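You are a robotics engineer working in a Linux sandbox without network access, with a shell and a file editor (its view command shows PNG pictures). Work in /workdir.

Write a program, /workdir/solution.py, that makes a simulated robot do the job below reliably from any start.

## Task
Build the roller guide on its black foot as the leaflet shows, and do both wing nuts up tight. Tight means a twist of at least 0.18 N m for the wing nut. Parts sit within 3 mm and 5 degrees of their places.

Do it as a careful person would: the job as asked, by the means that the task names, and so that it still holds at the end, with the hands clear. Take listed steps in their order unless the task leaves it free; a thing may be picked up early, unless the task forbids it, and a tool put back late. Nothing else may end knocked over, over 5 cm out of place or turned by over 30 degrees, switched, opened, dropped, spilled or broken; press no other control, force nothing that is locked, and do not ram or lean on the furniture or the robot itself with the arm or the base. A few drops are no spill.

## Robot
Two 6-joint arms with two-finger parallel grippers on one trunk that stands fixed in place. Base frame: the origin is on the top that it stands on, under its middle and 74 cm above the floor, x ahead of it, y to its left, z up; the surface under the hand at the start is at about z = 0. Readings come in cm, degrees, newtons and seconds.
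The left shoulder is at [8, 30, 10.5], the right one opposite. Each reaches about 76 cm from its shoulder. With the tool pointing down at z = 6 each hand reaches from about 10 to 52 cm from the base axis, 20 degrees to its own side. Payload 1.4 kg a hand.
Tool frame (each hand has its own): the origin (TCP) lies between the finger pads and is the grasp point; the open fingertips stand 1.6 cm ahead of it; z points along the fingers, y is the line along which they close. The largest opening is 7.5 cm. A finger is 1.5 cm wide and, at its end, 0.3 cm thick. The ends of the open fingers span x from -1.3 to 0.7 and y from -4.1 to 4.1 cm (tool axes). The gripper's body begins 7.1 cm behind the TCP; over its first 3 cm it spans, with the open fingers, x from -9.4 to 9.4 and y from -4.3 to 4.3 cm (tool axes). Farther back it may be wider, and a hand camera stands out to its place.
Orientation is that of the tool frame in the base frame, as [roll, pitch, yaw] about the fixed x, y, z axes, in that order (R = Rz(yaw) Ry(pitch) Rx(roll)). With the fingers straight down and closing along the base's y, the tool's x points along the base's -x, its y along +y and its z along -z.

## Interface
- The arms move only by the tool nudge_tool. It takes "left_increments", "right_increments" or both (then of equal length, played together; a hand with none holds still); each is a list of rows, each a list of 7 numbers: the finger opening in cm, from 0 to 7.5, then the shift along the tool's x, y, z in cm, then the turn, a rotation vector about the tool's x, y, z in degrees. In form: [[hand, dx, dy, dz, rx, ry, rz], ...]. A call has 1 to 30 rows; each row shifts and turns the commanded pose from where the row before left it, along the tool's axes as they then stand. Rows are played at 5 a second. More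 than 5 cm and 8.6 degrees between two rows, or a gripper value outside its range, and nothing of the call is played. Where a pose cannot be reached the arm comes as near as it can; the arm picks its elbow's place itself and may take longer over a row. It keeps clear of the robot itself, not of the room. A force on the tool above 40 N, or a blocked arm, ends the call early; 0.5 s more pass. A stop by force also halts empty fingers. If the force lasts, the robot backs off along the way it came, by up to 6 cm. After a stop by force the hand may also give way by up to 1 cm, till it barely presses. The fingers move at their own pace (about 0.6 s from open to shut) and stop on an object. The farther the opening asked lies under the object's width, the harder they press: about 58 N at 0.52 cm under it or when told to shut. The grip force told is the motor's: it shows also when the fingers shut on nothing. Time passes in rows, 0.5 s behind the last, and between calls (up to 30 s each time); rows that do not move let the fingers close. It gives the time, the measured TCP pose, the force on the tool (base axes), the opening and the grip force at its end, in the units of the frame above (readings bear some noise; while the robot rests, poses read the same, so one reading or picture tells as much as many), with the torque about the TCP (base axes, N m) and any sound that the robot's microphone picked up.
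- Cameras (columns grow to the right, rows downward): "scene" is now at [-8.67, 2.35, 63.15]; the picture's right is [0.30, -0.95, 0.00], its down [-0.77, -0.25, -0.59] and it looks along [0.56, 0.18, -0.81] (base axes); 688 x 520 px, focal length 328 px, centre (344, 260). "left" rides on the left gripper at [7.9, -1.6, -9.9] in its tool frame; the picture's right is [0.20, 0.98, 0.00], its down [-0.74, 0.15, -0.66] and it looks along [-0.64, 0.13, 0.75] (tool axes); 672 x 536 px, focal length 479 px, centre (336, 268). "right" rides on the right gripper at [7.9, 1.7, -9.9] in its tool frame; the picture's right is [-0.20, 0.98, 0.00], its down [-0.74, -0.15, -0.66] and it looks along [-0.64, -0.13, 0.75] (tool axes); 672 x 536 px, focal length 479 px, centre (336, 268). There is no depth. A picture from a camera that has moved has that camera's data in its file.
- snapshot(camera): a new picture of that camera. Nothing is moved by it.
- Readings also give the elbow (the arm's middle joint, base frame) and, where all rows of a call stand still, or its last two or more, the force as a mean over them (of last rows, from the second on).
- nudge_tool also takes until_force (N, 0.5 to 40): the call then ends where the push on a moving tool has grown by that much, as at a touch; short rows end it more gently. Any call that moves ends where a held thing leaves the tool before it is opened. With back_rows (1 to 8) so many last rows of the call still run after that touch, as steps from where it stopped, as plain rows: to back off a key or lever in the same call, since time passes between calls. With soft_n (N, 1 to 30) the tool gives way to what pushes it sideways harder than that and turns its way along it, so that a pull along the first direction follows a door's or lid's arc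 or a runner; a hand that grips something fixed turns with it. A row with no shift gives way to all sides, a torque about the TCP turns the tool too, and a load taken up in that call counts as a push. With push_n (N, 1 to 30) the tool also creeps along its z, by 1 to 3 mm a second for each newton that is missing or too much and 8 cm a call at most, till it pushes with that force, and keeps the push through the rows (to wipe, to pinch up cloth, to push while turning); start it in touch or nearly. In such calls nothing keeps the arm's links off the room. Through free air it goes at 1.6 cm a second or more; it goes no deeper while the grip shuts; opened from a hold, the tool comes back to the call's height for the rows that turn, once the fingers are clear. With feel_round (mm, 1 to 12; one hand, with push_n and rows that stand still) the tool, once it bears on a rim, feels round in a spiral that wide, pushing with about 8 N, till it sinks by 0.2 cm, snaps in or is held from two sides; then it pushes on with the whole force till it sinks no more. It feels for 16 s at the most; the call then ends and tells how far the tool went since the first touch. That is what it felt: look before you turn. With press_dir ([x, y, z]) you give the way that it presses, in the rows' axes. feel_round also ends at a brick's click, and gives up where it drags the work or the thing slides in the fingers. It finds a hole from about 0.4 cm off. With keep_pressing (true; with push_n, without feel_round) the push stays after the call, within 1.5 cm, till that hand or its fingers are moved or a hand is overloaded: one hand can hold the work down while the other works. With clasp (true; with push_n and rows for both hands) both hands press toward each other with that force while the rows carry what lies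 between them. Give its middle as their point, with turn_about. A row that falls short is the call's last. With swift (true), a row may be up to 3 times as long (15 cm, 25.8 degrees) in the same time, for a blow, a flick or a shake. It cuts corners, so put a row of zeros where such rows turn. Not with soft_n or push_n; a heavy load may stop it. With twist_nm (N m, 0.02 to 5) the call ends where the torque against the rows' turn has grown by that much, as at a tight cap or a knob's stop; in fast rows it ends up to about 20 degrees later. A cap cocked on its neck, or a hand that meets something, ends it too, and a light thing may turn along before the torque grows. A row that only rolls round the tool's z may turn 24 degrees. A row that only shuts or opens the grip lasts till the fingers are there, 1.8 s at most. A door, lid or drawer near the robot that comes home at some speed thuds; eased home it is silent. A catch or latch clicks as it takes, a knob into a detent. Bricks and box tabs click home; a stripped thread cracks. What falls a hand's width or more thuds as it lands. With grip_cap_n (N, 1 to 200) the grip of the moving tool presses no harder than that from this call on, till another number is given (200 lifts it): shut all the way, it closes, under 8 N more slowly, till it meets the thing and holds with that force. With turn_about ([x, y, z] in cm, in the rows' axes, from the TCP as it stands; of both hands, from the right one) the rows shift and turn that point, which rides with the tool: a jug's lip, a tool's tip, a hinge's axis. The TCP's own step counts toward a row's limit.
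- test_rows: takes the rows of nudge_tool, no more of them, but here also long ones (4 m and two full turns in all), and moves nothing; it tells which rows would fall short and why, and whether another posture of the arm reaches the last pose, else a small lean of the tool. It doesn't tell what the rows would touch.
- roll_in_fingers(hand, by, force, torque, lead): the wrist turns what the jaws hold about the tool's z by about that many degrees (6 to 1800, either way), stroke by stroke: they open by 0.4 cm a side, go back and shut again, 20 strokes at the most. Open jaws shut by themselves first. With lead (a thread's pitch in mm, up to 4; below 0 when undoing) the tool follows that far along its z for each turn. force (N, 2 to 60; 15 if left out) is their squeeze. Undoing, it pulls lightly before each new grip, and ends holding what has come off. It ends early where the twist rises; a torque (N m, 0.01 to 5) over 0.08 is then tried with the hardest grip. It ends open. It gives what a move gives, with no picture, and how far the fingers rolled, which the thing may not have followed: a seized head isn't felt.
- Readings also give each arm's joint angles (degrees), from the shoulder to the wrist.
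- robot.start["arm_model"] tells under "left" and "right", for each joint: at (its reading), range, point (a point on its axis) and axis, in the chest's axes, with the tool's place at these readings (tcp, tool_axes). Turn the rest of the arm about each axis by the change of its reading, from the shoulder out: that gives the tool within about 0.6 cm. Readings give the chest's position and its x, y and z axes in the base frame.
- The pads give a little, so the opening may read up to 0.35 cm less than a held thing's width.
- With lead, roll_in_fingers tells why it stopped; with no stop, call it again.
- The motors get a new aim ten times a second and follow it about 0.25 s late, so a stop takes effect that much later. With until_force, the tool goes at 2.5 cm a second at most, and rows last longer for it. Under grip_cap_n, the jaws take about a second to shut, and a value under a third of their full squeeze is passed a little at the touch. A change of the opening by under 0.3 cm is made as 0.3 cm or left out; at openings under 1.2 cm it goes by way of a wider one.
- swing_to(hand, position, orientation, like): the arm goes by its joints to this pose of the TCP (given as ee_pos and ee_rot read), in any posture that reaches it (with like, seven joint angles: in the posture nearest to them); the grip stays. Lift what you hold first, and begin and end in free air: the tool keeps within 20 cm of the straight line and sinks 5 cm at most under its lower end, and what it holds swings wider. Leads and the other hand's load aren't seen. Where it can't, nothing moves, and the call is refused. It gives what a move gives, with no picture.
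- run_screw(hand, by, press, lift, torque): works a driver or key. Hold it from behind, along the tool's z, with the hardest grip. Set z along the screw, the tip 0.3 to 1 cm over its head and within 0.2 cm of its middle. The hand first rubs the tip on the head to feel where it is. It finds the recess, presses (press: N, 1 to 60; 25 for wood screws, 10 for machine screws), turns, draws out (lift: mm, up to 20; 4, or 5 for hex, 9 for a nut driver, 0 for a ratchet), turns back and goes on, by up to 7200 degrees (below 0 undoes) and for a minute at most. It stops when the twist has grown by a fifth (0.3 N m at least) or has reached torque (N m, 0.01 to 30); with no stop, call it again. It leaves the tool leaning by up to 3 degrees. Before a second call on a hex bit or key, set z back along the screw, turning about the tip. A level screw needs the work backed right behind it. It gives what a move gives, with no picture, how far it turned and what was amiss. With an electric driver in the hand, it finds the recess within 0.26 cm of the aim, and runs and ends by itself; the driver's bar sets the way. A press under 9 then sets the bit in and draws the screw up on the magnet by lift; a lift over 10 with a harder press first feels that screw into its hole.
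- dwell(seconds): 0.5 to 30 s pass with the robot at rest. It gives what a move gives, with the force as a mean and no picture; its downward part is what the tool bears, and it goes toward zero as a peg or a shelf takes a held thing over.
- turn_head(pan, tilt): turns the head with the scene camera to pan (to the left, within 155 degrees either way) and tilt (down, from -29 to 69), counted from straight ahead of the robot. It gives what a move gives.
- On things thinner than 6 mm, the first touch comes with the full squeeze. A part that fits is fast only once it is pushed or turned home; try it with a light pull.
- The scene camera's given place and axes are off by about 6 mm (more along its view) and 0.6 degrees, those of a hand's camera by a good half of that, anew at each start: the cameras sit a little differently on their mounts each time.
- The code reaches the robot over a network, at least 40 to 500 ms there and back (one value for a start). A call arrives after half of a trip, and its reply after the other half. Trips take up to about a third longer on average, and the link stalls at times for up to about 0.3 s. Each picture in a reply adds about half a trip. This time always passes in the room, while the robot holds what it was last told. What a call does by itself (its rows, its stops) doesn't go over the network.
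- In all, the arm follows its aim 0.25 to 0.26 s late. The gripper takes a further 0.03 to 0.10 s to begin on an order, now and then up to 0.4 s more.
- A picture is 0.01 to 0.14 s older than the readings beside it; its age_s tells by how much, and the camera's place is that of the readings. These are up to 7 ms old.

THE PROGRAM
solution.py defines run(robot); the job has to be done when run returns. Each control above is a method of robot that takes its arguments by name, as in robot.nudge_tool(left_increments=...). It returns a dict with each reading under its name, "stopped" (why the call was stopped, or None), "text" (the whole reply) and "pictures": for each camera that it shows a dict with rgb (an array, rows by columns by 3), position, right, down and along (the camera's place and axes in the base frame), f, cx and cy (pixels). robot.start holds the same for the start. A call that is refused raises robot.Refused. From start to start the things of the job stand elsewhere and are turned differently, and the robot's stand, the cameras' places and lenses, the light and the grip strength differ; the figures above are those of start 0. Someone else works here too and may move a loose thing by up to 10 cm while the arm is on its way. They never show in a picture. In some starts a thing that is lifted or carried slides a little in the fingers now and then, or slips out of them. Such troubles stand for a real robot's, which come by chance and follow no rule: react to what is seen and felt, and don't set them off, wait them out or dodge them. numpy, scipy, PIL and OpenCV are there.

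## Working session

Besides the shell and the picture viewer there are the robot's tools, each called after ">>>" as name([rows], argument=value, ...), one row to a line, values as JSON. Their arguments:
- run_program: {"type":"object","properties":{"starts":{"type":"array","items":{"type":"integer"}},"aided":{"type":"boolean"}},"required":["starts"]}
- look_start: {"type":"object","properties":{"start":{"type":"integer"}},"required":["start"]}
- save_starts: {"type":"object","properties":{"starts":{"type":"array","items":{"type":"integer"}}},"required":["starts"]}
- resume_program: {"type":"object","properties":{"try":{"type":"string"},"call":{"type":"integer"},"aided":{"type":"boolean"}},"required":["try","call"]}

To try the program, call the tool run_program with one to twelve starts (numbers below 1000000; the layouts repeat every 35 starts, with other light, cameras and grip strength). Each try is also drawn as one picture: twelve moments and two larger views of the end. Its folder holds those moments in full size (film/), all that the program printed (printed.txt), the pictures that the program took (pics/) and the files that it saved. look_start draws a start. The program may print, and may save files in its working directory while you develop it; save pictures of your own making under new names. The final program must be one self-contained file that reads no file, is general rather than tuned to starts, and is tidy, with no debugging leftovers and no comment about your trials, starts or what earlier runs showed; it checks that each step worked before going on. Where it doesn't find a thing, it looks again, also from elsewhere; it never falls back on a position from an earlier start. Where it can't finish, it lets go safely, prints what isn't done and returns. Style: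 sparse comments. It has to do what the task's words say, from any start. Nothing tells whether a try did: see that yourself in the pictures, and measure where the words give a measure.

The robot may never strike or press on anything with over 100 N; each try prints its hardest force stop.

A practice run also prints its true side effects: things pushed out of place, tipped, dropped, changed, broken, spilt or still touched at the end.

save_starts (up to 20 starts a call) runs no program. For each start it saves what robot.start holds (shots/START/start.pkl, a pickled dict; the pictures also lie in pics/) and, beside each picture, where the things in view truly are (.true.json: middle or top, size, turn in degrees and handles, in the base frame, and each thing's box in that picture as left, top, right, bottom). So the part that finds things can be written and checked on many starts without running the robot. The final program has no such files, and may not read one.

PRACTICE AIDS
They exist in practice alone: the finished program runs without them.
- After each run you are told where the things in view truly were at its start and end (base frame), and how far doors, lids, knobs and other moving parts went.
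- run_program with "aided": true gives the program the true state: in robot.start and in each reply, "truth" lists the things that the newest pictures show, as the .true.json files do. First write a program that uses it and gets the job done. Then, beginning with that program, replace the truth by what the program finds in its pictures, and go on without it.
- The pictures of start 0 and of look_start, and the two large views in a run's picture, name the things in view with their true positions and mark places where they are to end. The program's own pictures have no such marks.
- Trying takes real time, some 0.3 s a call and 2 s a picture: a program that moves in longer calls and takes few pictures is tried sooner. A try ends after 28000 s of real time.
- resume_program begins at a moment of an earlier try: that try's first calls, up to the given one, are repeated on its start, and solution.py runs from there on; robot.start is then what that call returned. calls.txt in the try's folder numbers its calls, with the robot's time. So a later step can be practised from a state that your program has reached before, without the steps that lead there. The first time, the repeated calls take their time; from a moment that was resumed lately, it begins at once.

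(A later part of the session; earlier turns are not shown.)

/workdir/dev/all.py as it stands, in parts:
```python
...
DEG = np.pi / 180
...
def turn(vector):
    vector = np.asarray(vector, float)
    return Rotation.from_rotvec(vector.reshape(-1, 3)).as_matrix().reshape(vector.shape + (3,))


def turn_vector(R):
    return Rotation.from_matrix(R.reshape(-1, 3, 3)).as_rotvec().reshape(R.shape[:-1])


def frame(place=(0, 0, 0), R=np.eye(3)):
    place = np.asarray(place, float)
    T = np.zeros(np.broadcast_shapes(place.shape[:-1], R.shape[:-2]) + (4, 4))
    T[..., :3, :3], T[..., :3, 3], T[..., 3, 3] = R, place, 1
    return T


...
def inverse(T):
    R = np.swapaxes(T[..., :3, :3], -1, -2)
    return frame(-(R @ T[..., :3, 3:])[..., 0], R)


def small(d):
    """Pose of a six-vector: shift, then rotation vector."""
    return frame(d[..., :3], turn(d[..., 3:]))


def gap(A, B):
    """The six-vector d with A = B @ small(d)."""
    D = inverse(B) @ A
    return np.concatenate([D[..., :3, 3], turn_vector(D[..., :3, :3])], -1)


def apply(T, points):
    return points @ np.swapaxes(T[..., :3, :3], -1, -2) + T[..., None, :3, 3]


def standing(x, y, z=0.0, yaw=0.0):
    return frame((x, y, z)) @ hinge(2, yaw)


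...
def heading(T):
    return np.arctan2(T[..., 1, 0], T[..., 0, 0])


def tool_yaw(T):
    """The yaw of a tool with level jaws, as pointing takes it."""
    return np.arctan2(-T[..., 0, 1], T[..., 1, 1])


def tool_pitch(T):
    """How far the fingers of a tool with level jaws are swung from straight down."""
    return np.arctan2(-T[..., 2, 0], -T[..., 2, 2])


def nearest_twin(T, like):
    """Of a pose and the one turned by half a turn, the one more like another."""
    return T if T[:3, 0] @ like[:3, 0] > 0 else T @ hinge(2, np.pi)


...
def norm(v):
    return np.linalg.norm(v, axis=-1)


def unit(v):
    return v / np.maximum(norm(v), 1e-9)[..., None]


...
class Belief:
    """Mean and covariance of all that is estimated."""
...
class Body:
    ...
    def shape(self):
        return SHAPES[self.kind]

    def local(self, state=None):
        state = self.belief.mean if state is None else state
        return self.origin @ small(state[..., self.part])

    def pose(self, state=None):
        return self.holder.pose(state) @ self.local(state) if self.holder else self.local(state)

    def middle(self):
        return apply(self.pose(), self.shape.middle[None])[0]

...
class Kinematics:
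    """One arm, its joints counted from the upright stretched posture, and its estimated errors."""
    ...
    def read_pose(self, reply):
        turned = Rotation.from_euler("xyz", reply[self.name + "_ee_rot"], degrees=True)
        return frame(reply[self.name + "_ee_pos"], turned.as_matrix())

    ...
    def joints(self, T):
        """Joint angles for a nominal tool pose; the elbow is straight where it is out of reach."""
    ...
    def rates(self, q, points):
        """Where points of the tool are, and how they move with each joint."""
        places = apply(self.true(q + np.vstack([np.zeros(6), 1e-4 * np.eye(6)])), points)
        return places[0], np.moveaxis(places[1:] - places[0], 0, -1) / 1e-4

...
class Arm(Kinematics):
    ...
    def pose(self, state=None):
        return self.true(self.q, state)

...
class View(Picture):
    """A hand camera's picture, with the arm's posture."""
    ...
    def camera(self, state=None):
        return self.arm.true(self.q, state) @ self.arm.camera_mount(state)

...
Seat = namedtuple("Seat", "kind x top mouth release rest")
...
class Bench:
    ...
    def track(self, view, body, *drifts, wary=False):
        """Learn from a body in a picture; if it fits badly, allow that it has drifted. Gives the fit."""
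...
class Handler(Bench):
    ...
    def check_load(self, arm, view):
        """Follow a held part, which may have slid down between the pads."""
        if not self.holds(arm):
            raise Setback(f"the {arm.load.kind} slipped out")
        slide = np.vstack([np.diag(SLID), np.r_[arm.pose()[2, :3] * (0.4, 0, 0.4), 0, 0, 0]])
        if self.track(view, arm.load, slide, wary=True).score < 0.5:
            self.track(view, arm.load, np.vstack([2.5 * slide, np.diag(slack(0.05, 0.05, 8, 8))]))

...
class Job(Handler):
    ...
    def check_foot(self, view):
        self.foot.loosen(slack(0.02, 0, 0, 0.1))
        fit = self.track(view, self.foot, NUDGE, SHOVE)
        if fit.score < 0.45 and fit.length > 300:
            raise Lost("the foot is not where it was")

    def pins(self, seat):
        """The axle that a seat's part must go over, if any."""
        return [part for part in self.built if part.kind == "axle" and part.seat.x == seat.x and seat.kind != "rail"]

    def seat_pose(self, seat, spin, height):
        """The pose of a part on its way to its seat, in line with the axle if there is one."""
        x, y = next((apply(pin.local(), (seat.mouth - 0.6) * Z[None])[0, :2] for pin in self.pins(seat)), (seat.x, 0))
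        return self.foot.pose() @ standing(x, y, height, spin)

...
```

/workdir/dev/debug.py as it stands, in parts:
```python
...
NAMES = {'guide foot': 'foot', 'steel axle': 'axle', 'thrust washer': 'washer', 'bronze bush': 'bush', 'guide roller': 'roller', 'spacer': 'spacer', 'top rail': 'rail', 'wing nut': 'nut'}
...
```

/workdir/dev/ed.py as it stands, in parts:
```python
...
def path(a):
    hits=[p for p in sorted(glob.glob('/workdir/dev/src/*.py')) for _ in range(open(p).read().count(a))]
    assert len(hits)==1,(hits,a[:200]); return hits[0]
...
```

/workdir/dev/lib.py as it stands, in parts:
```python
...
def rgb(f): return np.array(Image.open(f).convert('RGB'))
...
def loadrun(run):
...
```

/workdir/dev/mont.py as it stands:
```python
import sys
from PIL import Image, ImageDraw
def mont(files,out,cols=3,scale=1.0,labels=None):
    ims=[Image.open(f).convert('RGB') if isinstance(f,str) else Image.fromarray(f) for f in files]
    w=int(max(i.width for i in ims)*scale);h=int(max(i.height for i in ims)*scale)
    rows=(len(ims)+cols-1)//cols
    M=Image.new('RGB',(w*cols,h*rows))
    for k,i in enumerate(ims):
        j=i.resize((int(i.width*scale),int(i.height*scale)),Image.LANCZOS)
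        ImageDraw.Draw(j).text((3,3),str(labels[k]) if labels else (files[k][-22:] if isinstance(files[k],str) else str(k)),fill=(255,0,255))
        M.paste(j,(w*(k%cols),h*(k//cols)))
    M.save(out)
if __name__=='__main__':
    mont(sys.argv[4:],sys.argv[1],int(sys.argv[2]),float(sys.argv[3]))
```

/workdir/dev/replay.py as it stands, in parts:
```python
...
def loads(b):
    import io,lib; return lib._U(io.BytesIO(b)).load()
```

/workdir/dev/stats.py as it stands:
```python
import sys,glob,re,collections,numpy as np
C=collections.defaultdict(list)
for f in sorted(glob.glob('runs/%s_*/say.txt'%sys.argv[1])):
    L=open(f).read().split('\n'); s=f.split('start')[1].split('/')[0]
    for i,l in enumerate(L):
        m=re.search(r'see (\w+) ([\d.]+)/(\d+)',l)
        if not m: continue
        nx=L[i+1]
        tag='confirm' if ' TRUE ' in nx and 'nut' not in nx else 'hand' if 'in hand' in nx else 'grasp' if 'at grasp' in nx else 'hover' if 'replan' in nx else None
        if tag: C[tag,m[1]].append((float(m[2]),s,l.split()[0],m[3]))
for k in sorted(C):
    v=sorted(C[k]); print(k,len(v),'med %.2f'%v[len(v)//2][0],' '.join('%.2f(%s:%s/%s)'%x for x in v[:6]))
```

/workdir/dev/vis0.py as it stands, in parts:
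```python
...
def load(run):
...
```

```bash
cd /workdir/dev; export OMP_NUM_THREADS=1; cat > t56.py <<'EOF'
"""errors at the sinks: estimate - truth of the part's middle, in the foot's frame turned to the tool's yaw"""
from replay import *
import zlib,lib
def un(b): return loads(zlib.decompress(b))
def true_place(e,j,part):
    T=e['truth'] or []; f=[t for t in T if t['name']=='guide foot']
    if not f: return
    F=nearest_twin(standing(*f[0]['centre'][:2],0,f[0]['yaw']*DEG),j.foot.pose())
    est=apply(inverse(j.foot.pose()),part.middle()[None])[0]
    c=[apply(inverse(F),np.array([t['centre']]))[0] for t in T if NAMES.get(t['name'])==part.kind]
    c=[p for p in c if norm(p-est)<1.5]
    return c[0] if c else None
def error(e,j,arm):
    part=arm.load; p=true_place(e,j,part)
    if p is None: return
    est=apply(inverse(j.foot.pose()),part.middle()[None])[0]
    return (est-p)@turn((tool_yaw(arm.pose())-heading(j.foot.pose()))*Z)*10
if __name__=='__main__':
    rows={}
    for f in sorted(glob.glob('/tmp/ins/*.pkl')):
        for e in pickle.load(open(f,'rb')):
            if e['k']: continue
            j,arm=un(e['job']); d=error(e,j,arm)
            if d is not None: rows.setdefault(arm.load.kind,[]).append((f[18:-4],e['n'],arm.name[0],tool_pitch(arm.pose())/DEG,*d))
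    for k,r in rows.items():
        a=np.array([x[4:] for x in r]); print(k,len(r),'mean',a.mean(0).round(1),'sd',a.std(0).round(1),'worst',*['%s:%d %s t%.0f (%.1f %.1f %.1f) |'%x for x in sorted(r,key=lambda x:-np.hypot(*x[4:6]))[:5]])
EOF
SRC=/workdir/dev/src_v6 python t56.py
```

```text
axle 36 mean [ 0.8 -0.  -1.1] sd [0.9 0.7 1. ] worst 32:108 l t51 (3.0 -1.3 -1.1) | 32:78 l t39 (2.4 -0.3 -1.6) | 10:110 l t21 (2.3 -0.1 -1.7) | 32:48 l t40 (1.9 -1.2 -1.3) | 10:43 l t10 (1.8 -1.2 -5.4) |
washer 36 mean [-0.3 -0.1  0. ] sd [0.9 0.9 0.9] worst 15:120 l t1 (3.5 0.6 -2.7) | 12:199 l t-3 (-0.2 2.6 -0.2) | 0:147 l t15 (1.9 -1.2 -2.7) | 32:164 l t7 (-0.4 -2.0 0.5) | 14:109 l t-3 (-1.6 -1.2 0.6) |
bush 36 mean [ 0.4  0.1 -1.3] sd [1.2 0.8 1.9] worst 33:242 l t-62 (-4.6 -0.4 -9.3) | 4:163 l t-7 (3.8 0.4 -7.1) | 33:279 l t-56 (3.1 1.0 -0.6) | 14:165 l t-29 (1.5 1.5 -1.6) | 21:248 l t-51 (-0.7 1.9 -3.3) |
roller 35 mean [ 0.4 -0.4 -0.3] sd [1.1 1.1 0.9] worst 4:343 r t40 (3.6 -2.3 0.0) | 4:283 r t41 (3.5 -1.7 0.2) | 21:429 r t35 (0.4 -2.9 0.5) | 14:304 r t19 (2.1 -1.4 -0.5) | 21:515 r t35 (1.0 -2.0 -0.1) |
spacer 22 mean [ 0.7 -0.6 -0.6] sd [1.9 1.2 1.1] worst 15:344 l t25 (8.8 1.0 -5.4) | 3:337 r t16 (1.7 -2.7 -0.4) | 14:350 r t25 (-0.5 -3.1 -0.1) | 21:548 r t19 (0.9 -2.4 0.5) | 21:578 r t40 (1.5 -1.9 -0.4) |
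rail 11 mean [-0.  -0.6  0. ] sd [1.4 0.8 1.1] worst 17:379 r t19 (-2.9 -1.1 0.9) | 30:366 l t-0 (2.7 -0.7 0.3) | 3:365 r t4 (1.3 -1.8 0.5) | 0:370 l t-11 (-1.6 -1.0 0.0) | 33:443 l t30 (1.1 -0.7 -0.8) |
nut 18 mean [-2.6 -0.4  2.8] sd [1.4 0.6 1. ] worst 15:402 l t-2 (-4.7 -0.9 2.6) | 21:676 r t5 (-4.5 -1.3 3.0) | 14:453 l t-4 (-4.2 -0.6 3.2) | 4:477 l t-6 (-4.2 -0.2 3.8) | 14:603 l t-2 (-3.3 -1.0 3.9) |
```

```bash
cd /workdir/dev; export OMP_NUM_THREADS=1; cat > t57.py <<'EOF'
from t56 import *
import replay
replay.say=lambda *a:None
def cases(pred,first=True):
    for f in sorted(glob.glob('/tmp/ins/*.pkl')):
        run='/workdir/runs/'+os.path.basename(f)[:-4]; L=P=None
        for e in pickle.load(open(f,'rb')):
            if (e['k'] and first) or not pred(e,run): continue
            if L is None: L,P=loadrun(run); P={p['n']:p for p in P}
            yield run,e,L,P
def at_pic(e,P,i=-1):
    n,b=e['pics'][i]; j,arm=un(b); d=P[n]; v=View(dict(d,rgb=rgb(d['file'])),arm,arm.opening); return n,j,arm,v
def check(j,arm,v,seat):
    j.check_load(arm,v); j.check_foot(v)
    for pin in j.pins(seat): j.track(v,pin)
if __name__=='__main__':
    for run,e,L,P in cases(lambda e,run:e['hand']=='right' and e['seat'][0]!='nut'):
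        seat=Seat(*e['seat']); n,j,arm,v=at_pic(e,P); check(j,arm,v,seat)
        d=error(dict(truth=L[n]['truth']),j,arm); j2,a2=un(e['job'])
        print(run[18:],e['n'],seat.kind,'pic',d.round(1),'sunk',error(e,j2,a2).round(1),'q',(arm.q/DEG).round(),'dq',((a2.q-arm.q)/DEG).round(1),'hand',arm.load.local()[:3,3].round(2),'mount',(j.belief.mean[arm.mount]*[10,10,10,57,57,57]).round(1))
EOF
SRC=/workdir/dev/src_v6 python t57.py
```

```text
start10 376 rail pic [-2.  -0.6  1.8] sunk [-0.6 -0.9  2.7] q [68. 38. 45. 86.  4. 37.] dq [-0.   0.8  2.7 -2.3 -0.6  0. ] hand [2.14 0.   1.58] mount [-0.5  2.1 -6.2  0.1  0.3 -0. ]
start14 304 roller pic [-0.2 -0.3  0.5] sunk [ 2.1 -1.4 -0.5] q [78. 40. 43. 79. 15. 43.] dq [-0.2  2.8 -0.4  0.4  0.1  0.1] hand [ 0.13 -0.02  2.06] mount [ 0.   0.2 -3.   0.  -0.2 -0.3]
start14 350 spacer pic [-1.3 -0.6  0.4] sunk [-0.5 -3.1 -0.1] q [67. 58.  8. 87.  4.  4.] dq [-0.3 -2.   6.6 -4.2 -1.1 -0.2] hand [ 0.76 -0.01  2.38] mount [ 0.1  0.1 -3.  -0.  -0.2 -0.3]
start14 396 spacer pic [-0.9  0.6  0.4] sunk [ 0.4 -1.   0.3] q [79. 43. 35. 86.  6. 15.] dq [-0.1  0.8  1.9 -1.8  0.2 -0.1] hand [ 0.36 -0.01  2.69] mount [ 0.2  0.1 -3.   0.  -0.2 -0.3]
start17 379 rail pic [-1.4 -0.2  0.8] sunk [-2.9 -1.1  0.9] q [ 81.  19.  73.  65.  -5. -15.] dq [-0.2  2.1  0.9 -1.2 -0.6 -0.3] hand [0.52 0.   2.05] mount [-0.1 -2.  -1.1 -0.3 -0.1 -0.2]
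start21 429 roller pic [-0.5 -0.   1.3] sunk [ 0.4 -2.9  0.5] q [ 74.  47.  37.  63. -12. -13.] dq [-0.2  2.3  0.1 -0.7 -0.5 -0.2] hand [0.64 0.01 2.05] mount [ 0.4  5.2  7.2 -0.5  0.2 -0.2]
start21 515 roller pic [-0.2  0.2  0.2] sunk [ 1.  -2.  -0.1] q [ 74.  47.  37.  63. -11. -12.] dq [-0.2  2.4 -0.  -0.7 -0.2 -0.2] hand [0.64 0.01 2.05] mount [ 0.4  4.9  7.1 -0.6  0.3 -0.2]
start21 548 spacer pic [ 0.2 -0.4  0.8] sunk [ 0.9 -2.4  0.5] q [73. 37. 46. 78.  1. 12.] dq [-0.2  2.3  0.2 -0.3 -0.2 -0.1] hand [0.47 0.01 2.68] mount [ 0.2  4.9  7.1 -0.6  0.3 -0.1]
start21 578 spacer pic [ 0.6 -0.1  0.5] sunk [ 1.5 -1.9 -0.4] q [76. 51. 27. 64. -2.  2.] dq [-0.1  1.   0.4 -1.3 -0.6 -0.2] hand [ 1.21 -0.01  2.74] mount [ 0.3  5.   7.1 -0.6  0.3 -0.1]
start3 337 spacer pic [0.4 0.1 0.2] sunk [ 1.7 -2.7 -0.4] q [ 77.  38.  43.  81.  -3. -16.] dq [-0.2  1.1  0.1 -0.9  0.6  0. ] hand [ 0.43 -0.04  2.45] mount [ 1.2 -0.7  0.5 -0.3 -0.  -0.1]
start3 365 rail pic [-0.2 -0.6  0.4] sunk [ 1.3 -1.8  0.5] q [77. 33. 53. 86.  2. 15.] dq [-0.2  2.2  0.6 -1.  -0.2 -0.3] hand [ 0.05 -0.02  2.08] mount [ 1.2 -0.8  0.4 -0.3  0.  -0.1]
start4 283 roller pic [ 1.3 -0.7  0.2] sunk [ 3.5 -1.7  0.2] q [75. 44. 44. 55. 23. 29.] dq [-0.3  1.7  0.8 -1.6 -0.7 -0.2] hand [ 0.78 -0.01  2.37] mount [ -2.5   2.8 -10.8  -0.1   0.1  -0.2]
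start4 343 roller pic [0.8 0.3 0.7] sunk [ 3.6 -2.3  0. ] q [75. 45. 43. 56. 22. 29.] dq [-0.3  2.2 -0.  -0.8 -1.1 -0.1] hand [ 0.77 -0.01  2.38] mount [ -2.4   2.8 -10.7  -0.2   0.1  -0.2]
```

```bash
cd /workdir/dev; export OMP_NUM_THREADS=1; cat > t58.py <<'EOF'
from lib import *
for s in (21,14,4,17):
    L,P=loadrun('/workdir/runs/026_start%d'%s)
    for h in ('left','right'):
        K=Kinematics(L[0],h,Belief()); D=[];Q=[]
        for p in P:
            if p['hand']!=h: continue
            axes=np.array([p["right"],p["down"],p["along"]]).T; C=frame(p['position'],turn(turn_vector(axes)))
            T=C@inverse(K.nominal_mount); R=K.read_pose(p['rd']); D.append(gap(T,R)*[10,10,10,57.3,57.3,57.3]); Q.append((K.joints(T)-K.joints(R))/DEG)
        if D: print(s,h,len(D),'mean',np.mean(D,0).round(2),'sd',np.std(D,0).round(2),'dq',np.mean(Q,0).round(2),np.std(Q,0).round(2))
L,P=loadrun('/workdir/runs/026_start21')
for n in range(423,434):
    d=L[n]; print(n,d['call'],d.get('right_joint angles'),d.get('right_ee_pos'),d.get('right_ee_rot'), (K.joints(K.read_pose(d))/DEG).round(2) if 'right_ee_pos' in d else '')
EOF
python t58.py
```

```text
21 left 164 mean [ 0.75 -0.01 -0.5  -0.03 -0.01 -0.02] sd [0.43 0.27 0.16 0.05 0.04 0.03] dq [ 0.05 -0.15  0.01  0.13  0.01  0.04] [0.18 0.12 0.17 0.12 0.06 0.17]
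21 right 88 mean [ 0.11  0.92 -0.45  0.04  0.07  0.  ] sd [0.59 0.46 0.31 0.05 0.03 0.03] dq [ 0.12 -0.22  0.29 -0.02  0.1   0.11] [0.05 0.12 0.24 0.15 0.05 0.06]
14 left 153 mean [ 0.03 -0.34 -0.09 -0.   -0.03 -0.04] sd [0.44 0.29 0.19 0.06 0.06 0.03] dq [ 0.04 -0.01  0.    0.01  0.03  0.  ] [0.09 0.16 0.17 0.1  0.06 0.1 ]
14 right 38 mean [ 0.7   0.9  -0.5  -0.06 -0.04  0.03] sd [0.24 0.47 0.23 0.04 0.04 0.03] dq [ 0.11 -0.29  0.47 -0.21 -0.01  0.13] [0.06 0.25 0.49 0.26 0.06 0.07]
4 left 157 mean [-0.3  -0.01 -0.32 -0.03 -0.02  0.03] sd [0.41 0.39 0.17 0.05 0.06 0.03] dq [ 0.01 -0.01 -0.07  0.08 -0.05  0.04] [0.1  0.06 0.09 0.06 0.05 0.1 ]
4 right 54 mean [ 1.04  0.04 -0.31  0.05 -0.07 -0.03] sd [0.53 0.31 0.33 0.03 0.05 0.02] dq [ 0.08 -0.3   0.63 -0.35  0.1   0.03] [0.07 0.23 0.44 0.24 0.09 0.06]
17 left 177 mean [ 0.09  0.26  0.13  0.03 -0.04  0.02] sd [0.31 0.49 0.2  0.04 0.03 0.03] dq [ 0.07 -0.02  0.05 -0.07  0.02  0.09] [0.11 0.1  0.09 0.06 0.05 0.12]
17 right 39 mean [-0.36 -0.28  0.05  0.03  0.    0.04] sd [0.65 0.52 0.29 0.03 0.04 0.03] dq [ 0.    0.07 -0.09  0.    0.03  0.04] [0.12 0.19 0.27 0.1  0.04 0.13]
423 snapshot None None None 
424 nudge_tool [73.6, 46.9, 0.0, 50.5, 48.8, 77.9, -12.9] [19.43, 24.47, 9.07] [176.8, 35.4, -90.9] [ 73.59  47.    36.63  62.69 -12.03 -12.88]
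425 snapshot None None None 
426 nudge_tool [73.5, 46.9, 0.0, 51.1, 48.5, 77.8, -12.9] [19.43, 24.39, 8.83] [176.6, 35.3, -90.9] [ 73.51  46.86  37.38  62.24 -12.25 -12.97]
427 nudge_tool [73.5, 47.0, 0.0, 51.0, 48.4, 77.4, -12.9] [19.38, 24.44, 8.85] [176.2, 35.5, -91.0] [ 73.45  46.84  37.44  62.08 -12.66 -12.93]
428 nudge_tool [73.5, 46.9, 0.0, 50.9, 48.2, 77.4, -12.9] [19.44, 24.54, 8.95] [176.4, 35.7, -91.0] [ 73.46  46.92  37.16  62.04 -12.5  -12.87]
429 nudge_tool [73.4, 48.9, 0.0, 51.1, 48.0, 77.5, -13.0] [19.47, 24.52, 7.02] [175.9, 33.9, -91.2] [ 73.44  48.99  37.18  61.82 -12.49 -13.01]
430 nudge_tool [73.5, 50.9, 0.0, 41.6, 56.1, 77.6, -13.0] [19.38, 24.48, 9.48] [175.9, 33.4, -91.2] [ 73.57  50.82  28.05  69.6  -12.31 -12.97]
431 snapshot None None None 
432 nudge_tool [73.7, 47.8, 0.0, 49.8, 49.5, 77.8, -12.9] [19.27, 24.48, 8.6] [176.5, 34.7, -90.8] [ 73.72  47.83  35.95  63.3  -12.15 -12.97]
433 snapshot None None None 
```

```bash
cd /workdir/dev; export OMP_NUM_THREADS=1; cat > t59.py <<'EOF'
from t57 import *
rows=[]
for run,e,L,P in cases(lambda e,run:e['seat'][0] not in('nut',),first=False):
    seat=Seat(*e['seat']); n,j,arm,v=at_pic(e,P); check(j,arm,v,seat)
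    d=error(dict(truth=L[n]['truth']),j,arm); j2,a2=un(e['job']); d2=error(e,j2,a2)
    if d is None or d2 is None: continue
    before=arm.joints(arm.read_pose(P[n]['rd']))
    # just before the sink
    m=e['n']-1; mid=arm.joints(arm.read_pose(L[m])) if L[m]['call']!='snapshot' else arm.q
    Rz=turn((tool_yaw(arm.pose()))*Z); pl,rates=arm.rates(arm.q,apply(arm.load.local(),arm.load.shape.middle[None]))
    rows.append(dict(run=run[18:],n=e['n'],k=e['k'],kind=seat.kind,hand=arm.name,pic=d,sunk=d2,before=before,q=arm.q,mid=mid,q2=a2.q,rates=Rz.T@rates[0]*10,aims=m-n,z=(inverse(j2.seat_pose(seat,0,0))@a2.load.pose())[2,3]-seat.mouth))
pickle.dump(rows,open('/tmp/rows.pkl','wb'))
EOF
SRC=/workdir/dev/src_v6 python t59.py; cat > t60.py <<'EOF'
import pickle,numpy as np
np.set_printoptions(precision=2,suppress=True,linewidth=200); DEG=np.pi/180
R=pickle.load(open('/tmp/rows.pkl','rb'))
for h in('left','right'):
  r=[x for x in R if x['hand']==h and abs(x['pic']).max()<4]
  print(h,len(r),'pic err',np.mean([x['pic'] for x in r],0),np.std([x['pic'] for x in r],0))
  print('  creep before pic',np.mean([x['q']-x['before'] for x in r],0)/DEG,np.std([x['q']-x['before'] for x in r],0)/DEG)
  for name,s in (('no aim',[x for x in r if not x['aims']]),('aim',[x for x in r if x['aims']])):
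    if len(s)<2: continue
    print('  ',name,len(s),'err change',np.mean([x['sunk']-x['pic'] for x in s],0),np.std([x['sunk']-x['pic'] for x in s],0),'dq',np.mean([x['q2']-x['q'] for x in s],0)/DEG,np.std([x['q2']-x['q'] for x in s],0)/DEG)
  A=np.array([x['rates'][1]*(x['q2']-x['q']) for x in r]); y=np.array([(x['sunk']-x['pic'])[1] for x in r]); c=np.linalg.lstsq(A,y,rcond=None)[0]; print('  y regress',c,(y-A@c).std(),y.std())
  A=np.array([x['rates'][0]*(x['q2']-x['q']) for x in r]); y=np.array([(x['sunk']-x['pic'])[0] for x in r]); c=np.linalg.lstsq(A,y,rcond=None)[0]; print('  x regress',c,(y-A@c).std(),y.std())
EOF
python t60.py
```

```text
left 213 pic err [ 0.42  0.18 -0.41] [0.96 0.39 0.81]
  creep before pic [ 0.02 -0.01 -0.02  0.01 -0.01  0.03] [0.16 0.16 0.14 0.13 0.11 0.16]
   no aim 20 err change [-0.33 -0.17 -0.27] [0.54 0.68 0.46] dq [-0.04  6.52  0.05 -0.15  0.09 -0.02] [0.1  3.18 0.31 0.47 0.26 0.07]
   aim 193 err change [-0.   -0.16 -0.33] [0.75 0.9  0.65] dq [-0.1   5.59 -0.05 -0.36 -0.12 -0.02] [0.18 3.39 0.44 0.55 0.46 0.21]
  y regress [0.69 0.26 0.33 0.26 0.18 0.97] 0.6918193269778593 0.8813588461166993
  x regress [   0.67    0.11    0.19    0.08   -0.05 -102.71] 0.6307249349381125 0.7419914248622997
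right 40 pic err [ 0.07 -0.01  0.46] [0.85 0.46 0.43]
  creep before pic [ 0.11 -0.29  0.51 -0.2   0.1   0.09] [0.03 0.24 0.49 0.29 0.07 0.05]
   aim 39 err change [ 1.17 -2.03 -0.22] [0.93 0.87 0.53] dq [-0.19  1.73  0.64 -0.99 -0.47 -0.14] [0.08 1.04 1.43 0.99 0.53 0.1 ]
  y regress [1.13 0.85 0.57 0.63 0.18 1.45] 0.5216553438223327 0.8636743356945749
  x regress [  0.94  -0.73   0.08   0.12  -0.09 474.45] 0.6224276379373282 0.9351456271356264
```

```bash
cd /workdir/dev; export OMP_NUM_THREADS=1; cat > t61.py <<'EOF'
from lib import *
for s in (21,14,4,17,3):
    L,P=loadrun('/workdir/runs/026_start%d'%s)
    for h in ('left','right'):
        K=Kinematics(L[0],h,Belief()); C=[];R=[];A=[]
        for p in P:
            if p['hand']!=h: continue
            axes=np.array([p["right"],p["down"],p["along"]]).T; C.append(frame(p['position'],turn(turn_vector(axes)))); R.append(K.read_pose(p['rd'])); A.append(np.array(p['rd'][h+'_joint angles'])[[0,1,3,4,5,6]]*DEG)
        if len(C)<20: continue
        C,R,A=map(np.array,(C,R,A))
        M=K.nominal_mount@small(gap(inverse(R)@C,K.nominal_mount).mean(0))
        T=C@inverse(M); qp,qr=K.joints(T),K.joints(R)
        sg=np.sign([np.corrcoef(A[:,i],qp[:,i])[0,1] for i in range(6)])
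        d=(T[:,:3,3]-R[:,:3,3])*10
        print(s,h,len(C),'pos sd',d.std(0).round(2),'rot',(gap(T,R)[:,3:]/DEG).std(0).round(3),'q: pic-read',((qp-qr)/DEG).std(0).round(2),'pic-ang',((qp-A*sg)/DEG).std(0).round(2),'read-ang',((qr-A*sg)/DEG).std(0).round(2))
print(P[40]['position'],P[40]['right'],P[40]['rd']['left_ee_pos'])
L,P=loadrun('/workdir/runs/026_start21')
print([d['right_ee_pos'] for d in L[40:70] if 'right_ee_pos' in d]); print([d['right_joint angles'] for d in L[40:50] if 'right_ee_pos' in d])
EOF
python t61.py
```

```text
21 left 164 pos sd [0.28 0.28 0.18] rot [0.046 0.044 0.034] q: pic-read [0.12 0.09 0.1  0.07 0.05 0.11] pic-ang [0.12 0.09 0.09 0.06 0.05 0.11] read-ang [0.05 0.05 0.05 0.05 0.04 0.05]
21 right 88 pos sd [0.5  0.37 0.19] rot [0.047 0.034 0.029] q: pic-read [0.1  0.12 0.22 0.13 0.05 0.11] pic-ang [0.11 0.11 0.17 0.1  0.04 0.1 ] read-ang [0.03 0.07 0.13 0.09 0.05 0.04]
14 left 153 pos sd [0.28 0.29 0.18] rot [0.058 0.059 0.035] q: pic-read [0.08 0.12 0.13 0.08 0.05 0.08] pic-ang [0.09 0.13 0.14 0.08 0.05 0.09] read-ang [0.05 0.05 0.07 0.06 0.04 0.05]
14 right 38 pos sd [0.33 0.38 0.19] rot [0.043 0.039 0.026] q: pic-read [0.06 0.09 0.15 0.08 0.04 0.07] pic-ang [0.05 0.1  0.13 0.06 0.04 0.06] read-ang [0.04 0.07 0.1  0.07 0.04 0.05]
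4 left 157 pos sd [0.31 0.3  0.18] rot [0.049 0.058 0.033] q: pic-read [0.07 0.06 0.08 0.06 0.05 0.08] pic-ang [0.07 0.05 0.07 0.04 0.05 0.07] read-ang [0.04 0.05 0.06 0.05 0.04 0.05]
4 right 54 pos sd [0.51 0.33 0.2 ] rot [0.034 0.045 0.024] q: pic-read [0.06 0.19 0.28 0.13 0.05 0.06] pic-ang [0.06 0.17 0.25 0.11 0.05 0.07] read-ang [0.04 0.06 0.1  0.09 0.04 0.04]
17 left 177 pos sd [0.23 0.34 0.18] rot [0.037 0.035 0.032] q: pic-read [0.09 0.09 0.09 0.06 0.04 0.1 ] pic-ang [0.09 0.08 0.09 0.05 0.04 0.09] read-ang [0.04 0.05 0.07 0.05 0.05 0.05]
17 right 39 pos sd [0.37 0.27 0.2 ] rot [0.031 0.039 0.032] q: pic-read [0.1  0.2  0.29 0.12 0.04 0.1 ] pic-ang [0.11 0.21 0.3  0.12 0.04 0.1 ] read-ang [0.03 0.06 0.08 0.07 0.04 0.04]
3 left 150 pos sd [0.26 0.25 0.2 ] rot [0.08  0.058 0.034] q: pic-read [0.1  0.12 0.12 0.07 0.06 0.11] pic-ang [0.1  0.12 0.12 0.07 0.06 0.1 ] read-ang [0.04 0.06 0.06 0.04 0.04 0.05]
3 right 24 pos sd [0.52 0.37 0.2 ] rot [0.053 0.043 0.044] q: pic-read [0.07 0.1  0.14 0.09 0.04 0.08] pic-ang [0.08 0.07 0.08 0.07 0.04 0.08] read-ang [0.03 0.06 0.1  0.07 0.05 0.05]
[14.09 36.73 13.2 ] [-0.809  0.587  0.011] [18.39, 42.76, 2.72]
[[-8.66, -61.53, 21.18], [-8.66, -61.56, 21.18], [-8.66, -61.56, 21.18], [-8.66, -61.56, 21.18], [-8.66, -61.57, 21.18], [-8.66, -61.57, 21.18], [-8.67, -61.57, 21.18], [-8.67, -61.57, 21.18], [-8.67, -61.58, 21.18], [-8.67, -61.58, 21.18], [-8.67, -61.58, 21.18], [-8.67, -61.59, 21.18], [-8.67, -61.59, 21.18], [-8.67, -61.59, 21.18], [-8.67, -61.59, 21.18], [-8.67, -61.6, 21.18], [-8.67, -61.6, 21.18], [-8.68, -61.6, 21.18], [-8.68, -61.6, 21.18], [-8.69, -61.6, 21.18], [-8.69, -61.6, 21.17]]
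[[-114.9, 10.4, 0.0, 73.1, 75.9, 89.8, -0.5], [-114.9, 10.4, 0.0, 73.1, 75.9, 89.8, -0.5], [-114.9, 10.4, 0.0, 73.1, 75.9, 89.8, -0.5], [-114.9, 10.4, 0.0, 73.1, 75.9, 89.8, -0.5], [-114.9, 10.4, 0.0, 73.1, 75.9, 89.8, -0.5], [-114.9, 10.4, 0.0, 73.1, 75.8, 89.8, -0.5], [-114.9, 10.4, 0.0, 73.1, 75.8, 89.8, -0.5], [-114.9, 10.4, 0.0, 73.1, 75.8, 89.9, -0.5]]
```

```bash
cd /workdir/dev; export OMP_NUM_THREADS=1; cat > t62.py <<'EOF'
from lib import *
for s,h,a,b in ((21,'right',414,480),(21,'left',236,275)):
    L,P=loadrun('/workdir/runs/026_start%d'%s); K=Kinematics(L[0],h,Belief())
    for p in P:
        if p['hand']!=h or not a<=p['n']<=b: continue
        axes=np.array([p["right"],p["down"],p["along"]]).T; C=frame(p['position'],turn(turn_vector(axes))); R=K.read_pose(p['rd']); T=C@inverse(K.nominal_mount)
        print(p['n'],(K.joints(R)/DEG).round(1),'pic-read',((T-R)[:3,3]*10).round(2),((K.joints(T)-K.joints(R))/DEG).round(2),p.get('age_s'),len(p['rd']['kw'].get(h+'_increments',[])))
print({k:v for k,v in L[425].items() if k not in('truth',)})
EOF
python t62.py
```

```text
414 [ 19.3 -37.2 134.3  47.6  11.9  17.5] pic-read [-0.78 -0.3   0.61] [ 0.1  -0.17 -0.11  0.37  0.15  0.06] 0.03 17
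416 [ 18.2 -25.  139.1  36.1   9.7  17.5] pic-read [-0.37 -0.4   0.33] [-0.08 -0.1  -0.06  0.23 -0.03 -0.08] 0.025 10
418 [ 18.  -24.5 138.2  36.2   9.5  16.9] pic-read [-0.65 -0.21  0.74] [ 0.05 -0.29 -0.03  0.33  0.08  0.02] 0.034 8
421 [ 17.7 -28.6 130.9  47.4   9.2  16.7] pic-read [-0.47 -0.12  0.51] [ 0.09 -0.14 -0.05  0.22  0.15  0.11] 0.044 7
423 [ 73.6  51.4  25.5  71.4 -12.3 -12.9] pic-read [-1.32 -0.43  0.31] [ 0.15 -0.2   0.26 -0.01  0.15  0.15] 0.031 29
425 [ 73.6  47.   36.6  62.7 -12.  -12.9] pic-read [-1.06 -0.8   0.03] [ 0.09 -0.3   0.5  -0.15  0.05  0.06] 0.02 7
431 [ 73.6  50.8  28.   69.7 -12.3 -13. ] pic-read [-1.03 -0.47  0.62] [ 0.11 -0.05 -0.1   0.26  0.08  0.03] 0.032 7
433 [ 73.7  47.8  35.9  63.3 -12.2 -13. ] pic-read [-1.04 -0.48  0.04] [ 0.12 -0.24  0.41 -0.16  0.13  0.11] 0.025 7
440 [ 73.5  51.6  26.2  70.9 -12.2 -13. ] pic-read [-0.91 -0.66  0.31] [ 0.09 -0.27  0.4  -0.08  0.09  0.1 ] 0.034 7
442 [ 73.5  47.3  35.5  63.5 -12.1 -13.1] pic-read [-1.06 -0.91  0.15] [ 0.1  -0.42  0.7  -0.29  0.12  0.1 ] 0.033 7
447 [ 73.4  50.8  27.9  69.9 -12.4 -13.2] pic-read [-1.04 -0.46  0.42] [ 0.1  -0.26  0.37 -0.1   0.07  0.09] 0.027 7
449 [ 73.5  47.5  35.9  63.1 -12.1 -12.9] pic-read [-1.31 -0.52  0.24] [ 0.14 -0.27  0.41 -0.12  0.12  0.06] 0.033 7
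456 [ 73.5  51.   27.5  70.1 -12.3 -12.9] pic-read [-0.84 -0.63  0.41] [ 0.1  -0.26  0.35 -0.06  0.16  0.1 ] 0.028 8
458 [ 73.6  47.2  36.1  63.  -11.9 -12.7] pic-read [-0.93 -0.66  0.08] [ 0.11 -0.16  0.22  0.04  0.14  0.06] 0.041 7
469 [ 73.6  51.1  27.1  70.4 -12.  -12.7] pic-read [-0.95 -0.44  0.2 ] [ 0.09 -0.14  0.18  0.03  0.06  0.02] 0.039 7
471 [ 73.5  46.9  36.   63.1 -12.2 -12.8] pic-read [-0.79 -0.74  0.07] [ 0.08 -0.28  0.46 -0.15  0.11  0.06] 0.029 7
479 [ 73.6  50.7  28.2  69.6 -12.1 -12.8] pic-read [-0.83 -0.57  0.24] [ 0.09 -0.24  0.35 -0.08  0.13  0.1 ] 0.017 8
238 [ 41.7  -4.  121.3  99.7  34.7 -39.8] pic-read [ 0.5  -0.36  1.23] [-0.22 -0.04 -0.23  0.27  0.11 -0.14] 0.028 16
240 [ 41.4 -13.  124.2  94.4  34.3 -40.4] pic-read [ 0.37 -0.27  1.  ] [-0.17 -0.09 -0.19  0.2   0.04 -0.23] 0.044 8
250 [ 41.5  -4.  122.   97.7  34.3 -40.7] pic-read [ 0.46 -0.68  0.95] [-0.28 -0.09 -0.13  0.17  0.14 -0.22] 0.041 6
252 [ 41.  -13.1 124.3  94.3  34.2 -40.8] pic-read [ 0.31 -0.51  1.4 ] [-0.2  -0.1  -0.23  0.31  0.09 -0.22] 0.023 8
257 [ 41.5  -4.3 122.   97.9  34.5 -40.7] pic-read [ 0.3  -0.32  1.35] [-0.18 -0.08 -0.24  0.34  0.05 -0.16] 0.014 7
259 [ 41.2 -13.2 124.3  94.3  34.3 -40.6] pic-read [ 0.28 -0.38  1.  ] [-0.17 -0.   -0.18  0.23  0.07 -0.17] 0.04 8
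263 [ 41.6  -4.7 122.   98.   34.3 -40.4] pic-read [ 0.46 -0.51  1.14] [-0.28  0.   -0.23  0.27  0.1  -0.18] 0.042 7
265 [ 41.6 -13.1 124.3  94.6  34.3 -40.3] pic-read [ 0.59 -0.53  1.12] [-0.27 -0.08 -0.2   0.18  0.12 -0.31] 0.034 8
269 [ 42.2   0.3 125.9  91.9  35.  -39.9] pic-read [ 0.7  -0.26  1.32] [-0.24 -0.03 -0.27  0.33  0.12 -0.18] 0.039 8
271 [ 41.6  -4.6 122.3  97.8  34.5 -40.8] pic-read [ 0.32 -0.45  1.49] [-0.24 -0.08 -0.26  0.37  0.07 -0.14] 0.039 7
273 [ 41.3 -13.  124.1  94.7  34.3 -40.3] pic-read [ 0.44 -0.52  0.93] [-0.27  0.03 -0.19  0.18  0.09 -0.21] 0.021 8
{'stopped': None, 'text': 'taken', 'taken': '', 'pictures': {'right': {'position': array([18.1 , 12.17, 12.5 ]), 'right': array([-0.975,  0.15 ,  0.163]), 'down': array([0.194, 0.225, 0.955]), 'along': array([ 0.106,  0.963, -0.248]), 'f': 479.3, 'cx': 336.0, 'cy': 268.0, 'age_s': 0.02}}, 'call': 'snapshot', 'kw': {'camera': 'right'}, 'n': 425}
```

```bash
cd /workdir/dev; export OMP_NUM_THREADS=1; cat > t63.py <<'EOF'
from lib import *
for s in (21,14,4,17,3):
    L,P=loadrun('/workdir/runs/026_start%d'%s)
    for h in ('left','right'):
        K=Kinematics(L[0],h,Belief()); C=[];R=[];N=[]
        for p in P:
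            if p['hand']!=h: continue
            axes=np.array([p["right"],p["down"],p["along"]]).T; C.append(frame(p['position'],turn(turn_vector(axes)))); R.append(K.read_pose(p['rd'])); N.append(p['n'])
        if len(C)<20: continue
        C,R=map(np.array,(C,R)); q=K.joints(R)
        T=C@inverse(K.nominal_mount); d=(T-R)[:,:3,3]*10
        A=np.concatenate([R[:,:3,:3],np.broadcast_to(np.eye(3),R[:,:3,:3].shape)],2)
        c=np.linalg.lstsq(np.vstack(A),d.ravel(),rcond=None)[0]; r=d-A@c
        J=np.array([K.rates(x,np.zeros((1,3)))[1][0] for x in q])*DEG*10
        A2=np.concatenate([A,J],2); c2=np.linalg.lstsq(np.vstack(A2),d.ravel(),rcond=None)[0]; r2=d-A2@c2
        print(s,h,'tool',c[:3].round(2),'world',c[3:].round(2),'res',r.std(0).round(2),'| +joint offs',c2[6:].round(2),r2.std(0).round(2),'worst',[(N[i],norm(r[i]).round(1)) for i in np.argsort(-norm(r))[:3]])
EOF
python t63.py
```

```text
21 left tool [ 0.72 -0.24  0.54] world [0.23 0.46 1.05] res [0.16 0.15 0.15] | +joint offs [-0.000e+00 -0.000e+00  2.000e-02 -2.000e-02 -3.000e-02 -1.779e+09] [0.16 0.15 0.15] worst [(647, np.float64(0.5)), (392, np.float64(0.5)), (841, np.float64(0.5))]
21 right tool [-0.9   0.51 -1.32] world [-0.63 -0.68 -1.29] res [0.17 0.15 0.17] | +joint offs [ 2.00e-02  2.00e-02  3.00e-02 -1.00e-02  7.00e-02  3.23e+09] [0.16 0.15 0.16] worst [(555, np.float64(0.5)), (527, np.float64(0.5)), (756, np.float64(0.5))]
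14 left tool [ 0.15 -0.65  0.99] world [0.16 0.55 1.08] res [0.18 0.16 0.17] | +joint offs [ 2.000e-02 -0.000e+00  2.000e-02 -2.000e-02  3.000e-02  2.078e+09] [0.17 0.16 0.17] worst [(82, np.float64(1.0)), (140, np.float64(0.7)), (585, np.float64(0.6))]
14 right tool [-0.91  0.64 -1.73] world [-0.91 -0.58 -1.8 ] res [0.15 0.17 0.17] | +joint offs [-3.000e-02  1.000e-02  4.000e-02 -7.000e-02 -9.000e-02  4.051e+09] [0.15 0.17 0.16] worst [(381, np.float64(0.5)), (339, np.float64(0.4)), (294, np.float64(0.4))]
4 left tool [-0.55 -0.4   0.96] world [-0.54  0.52  1.25] res [0.15 0.17 0.18] | +joint offs [ 1.000e-02  1.000e-02 -2.000e-02  2.000e-02  3.000e-02  3.445e+08] [0.15 0.17 0.17] worst [(177, np.float64(0.6)), (446, np.float64(0.6)), (777, np.float64(0.6))]
4 right tool [ 0.26  0.74 -1.55] world [ 0.41 -0.68 -1.56] res [0.14 0.18 0.17] | +joint offs [-1.00e-02 -4.00e-02  2.00e-02 -3.00e-02 -8.00e-02 -6.41e+09] [0.14 0.17 0.16] worst [(313, np.float64(0.5)), (312, np.float64(0.5)), (285, np.float64(0.5))]
17 left tool [0.56 0.21 1.02] world [ 0.58 -0.37  0.92] res [0.14 0.15 0.16] | +joint offs [0.000e+00 0.000e+00 0.000e+00 1.000e-02 1.000e-02 8.391e+08] [0.14 0.15 0.16] worst [(309, np.float64(0.8)), (328, np.float64(0.5)), (456, np.float64(0.5))]
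17 right tool [-0.53 -0.63 -1.55] world [-0.44  0.81 -1.61] res [0.13 0.14 0.19] | +joint offs [-2.00e-02 -1.00e-02 -2.00e-02  1.00e-02 -5.00e-02 -3.08e+09] [0.13 0.14 0.19] worst [(629, np.float64(0.5)), (698, np.float64(0.5)), (712, np.float64(0.4))]
3 left tool [-0.22 -0.46  1.11] world [-0.04  0.58  1.26] res [0.16 0.15 0.18] | +joint offs [-2.000e-02 -3.000e-02 -2.000e-02  4.000e-02 -3.000e-02  1.995e+09] [0.16 0.15 0.17] worst [(239, np.float64(0.6)), (111, np.float64(0.5)), (205, np.float64(0.5))]
3 right tool [-0.23  1.12 -1.18] world [-0.2  -1.16 -1.44] res [0.23 0.18 0.17] | +joint offs [-3.000e-02 -3.000e-02  1.800e-01 -2.300e-01 -1.400e-01 -1.377e+10] [0.21 0.16 0.17] worst [(356, np.float64(0.9)), (333, np.float64(0.5)), (341, np.float64(0.4))]
```

```bash
cd /workdir/dev; export OMP_NUM_THREADS=1; cat > t64.py <<'EOF'
from t57 import *
rows={}
for run,e,L,P in cases(lambda e,run:True):
    seat=Seat(*e['seat']); n,j,arm,v=at_pic(e,P); check(j,arm,v,seat)
    d=error(dict(truth=L[n]['truth']),j,arm)
    if d is None: continue
    s=unit(arm.load.middle()-v.camera()[:3,3])@turn(tool_yaw(arm.pose())*Z)
    rows.setdefault(seat.kind,[]).append((run[18:],n,arm.name[0],tool_pitch(arm.pose())/DEG,d@s,norm(d-(d@s)*s),*d))
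for k,r in rows.items():
    a=np.array([x[3:] for x in r]); print(k,len(r),'depth err mean %.1f sd %.1f'%(a[:,1].mean(),a[:,1].std()),'cross rms %.1f'%np.sqrt((a[:,2]**2).mean()),'xyz',a[:,3:].mean(0).round(1),a[:,3:].std(0).round(1))
    print('    ',*['t%.0f:%.1f'%(x[3],x[4]) for x in sorted(r,key=lambda x:x[3])])
    print('    worst',*['%s:%d %.1f'%(x[0],x[1],x[4]) for x in sorted(r,key=lambda x:-abs(x[4]))[:5]])
EOF
SRC=/workdir/dev/src_v6 python t64.py
```

```text
axle 36 depth err mean 1.3 sd 1.3 cross rms 0.7 xyz [ 1.   0.3 -0.7] [1.1 0.4 1. ]
     t-1:-0.4 t4:0.5 t7:0.0 t7:1.7 t7:1.6 t8:0.3 t11:4.8 t11:-0.6 t12:-0.4 t12:1.4 t12:1.3 t12:0.5 t12:1.5 t13:0.1 t13:0.2 t13:1.0 t13:0.2 t13:0.7 t16:0.2 t17:1.3 t17:0.1 t18:0.3 t18:0.6 t18:0.8 t19:0.3 t20:3.0 t24:3.6 t42:3.0 t43:3.5 t43:1.8 t46:1.4 t47:1.3 t49:2.3 t50:1.7 t52:3.9 t58:2.7
    worst start10:40 4.8 start32:105 3.9 start10:105 3.6 start32:75 3.5 start10:72 3.0
washer 36 depth err mean -0.3 sd 1.1 cross rms 0.6 xyz [-0.3  0.   0.1] [0.9 0.3 0.8]
     t-3:-0.4 t-1:1.5 t-1:0.9 t-1:0.2 t-1:-0.5 t-1:-0.2 t-0:-0.6 t-0:-0.6 t-0:0.1 t0:-1.0 t0:0.8 t0:-0.8 t0:-0.7 t0:0.3 t1:-0.3 t1:-0.8 t1:0.1 t1:-1.1 t1:-1.0 t1:-1.2 t1:-0.1 t1:-0.0 t1:-0.2 t1:-0.6 t2:-0.1 t2:0.0 t2:-0.4 t3:4.2 t5:-0.5 t10:-0.8 t11:-1.8 t16:-1.7 t16:2.3 t16:-1.4 t21:-1.0 t27:-1.9
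    worst start15:117 4.2 start0:142 2.3 start32:204 -1.9 start33:147 -1.8 start33:170 -1.7
bush 36 depth err mean 1.2 sd 2.0 cross rms 0.6 xyz [ 0.3  0.3 -0.9] [1.3 0.4 1.8]
     t-55:-0.2 t-54:9.7 t-49:2.8 t-38:1.7 t-25:1.6 t-4:1.0 t-3:8.1 t-3:0.5 t1:0.4 t1:0.6 t1:1.4 t2:-0.2 t2:0.6 t2:1.5 t2:0.4 t2:0.4 t3:1.2 t3:-0.2 t3:0.7 t3:0.3 t3:-0.6 t4:0.5 t5:-0.2 t6:0.5 t7:0.2 t7:1.3 t7:-1.1 t8:0.1 t12:0.8 t12:1.8 t17:-0.0 t18:0.5 t28:0.9 t32:1.6 t32:1.2 t53:2.0
    worst start33:238 9.7 start4:159 8.1 start0:243 2.8 start32:311 2.0 start10:225 1.8
roller 35 depth err mean 0.3 sd 0.5 cross rms 0.6 xyz [ 0.2  0.2 -0.1] [0.5 0.4 0.5]
     t1:-0.2 t1:0.5 t1:-0.5 t2:0.7 t3:1.1 t4:0.4 t4:0.4 t4:0.4 t7:0.2 t7:0.3 t7:0.0 t8:0.5 t8:0.6 t9:0.9 t9:0.5 t10:0.2 t11:1.0 t13:-0.1 t17:-0.0 t18:-0.3 t18:0.3 t21:-0.4 t22:0.6 t23:0.2 t24:0.2 t24:0.4 t26:1.3 t30:0.3 t34:-0.5 t34:0.7 t36:-0.3 t37:-0.9 t42:0.6 t42:1.3 t51:0.2
    worst start21:369 1.3 start4:278 1.3 start15:239 1.1 start21:337 1.0 start21:425 -0.9
spacer 22 depth err mean 0.8 sd 2.4 cross rms 0.6 xyz [ 0.8  0.2 -0.3] [2.1 0.5 1.1]
     t1:1.0 t2:-0.2 t2:0.2 t2:0.4 t3:1.6 t4:0.5 t4:0.5 t6:0.8 t7:0.3 t7:-0.1 t7:-0.4 t8:0.8 t13:1.5 t15:-1.0 t16:0.2 t21:-0.3 t25:-1.2 t26:1.8 t27:-0.3 t28:1.2 t30:11.1 t40:0.4
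    worst start15:341 11.1 start10:330 1.8 start17:309 1.6 start30:287 1.5 start14:341 -1.2
rail 11 depth err mean -0.0 sd 1.2 cross rms 1.0 xyz [ 0.  -0.2  0.1] [1.3 0.5 0.7]
     t-9:-0.8 t2:1.6 t2:0.9 t3:0.5 t6:-0.3 t7:0.4 t7:0.2 t11:-2.6 t21:-1.6 t21:0.7 t31:1.0
    worst start10:369 -2.6 start30:363 1.6 start17:370 -1.6 start33:434 1.0 start15:380 0.9
nut 18 depth err mean -4.1 sd 1.0 cross rms 0.6 xyz [-2.4 -0.1  3.3] [0.7 0.4 0.8]
     t-5:-3.3 t-5:-5.3 t-3:-4.9 t-2:-3.6 t-2:-3.4 t-1:-4.0 t-1:-4.8 t-1:-4.9 t-1:-5.9 t-1:-4.6 t-0:-4.6 t-0:-3.7 t1:-3.4 t2:-4.7 t2:-1.8 t5:-2.9 t5:-5.3 t6:-3.0
    worst start14:601 -5.9 start21:673 -5.3 start4:475 -5.3 start14:450 -4.9 start17:407 -4.9
```

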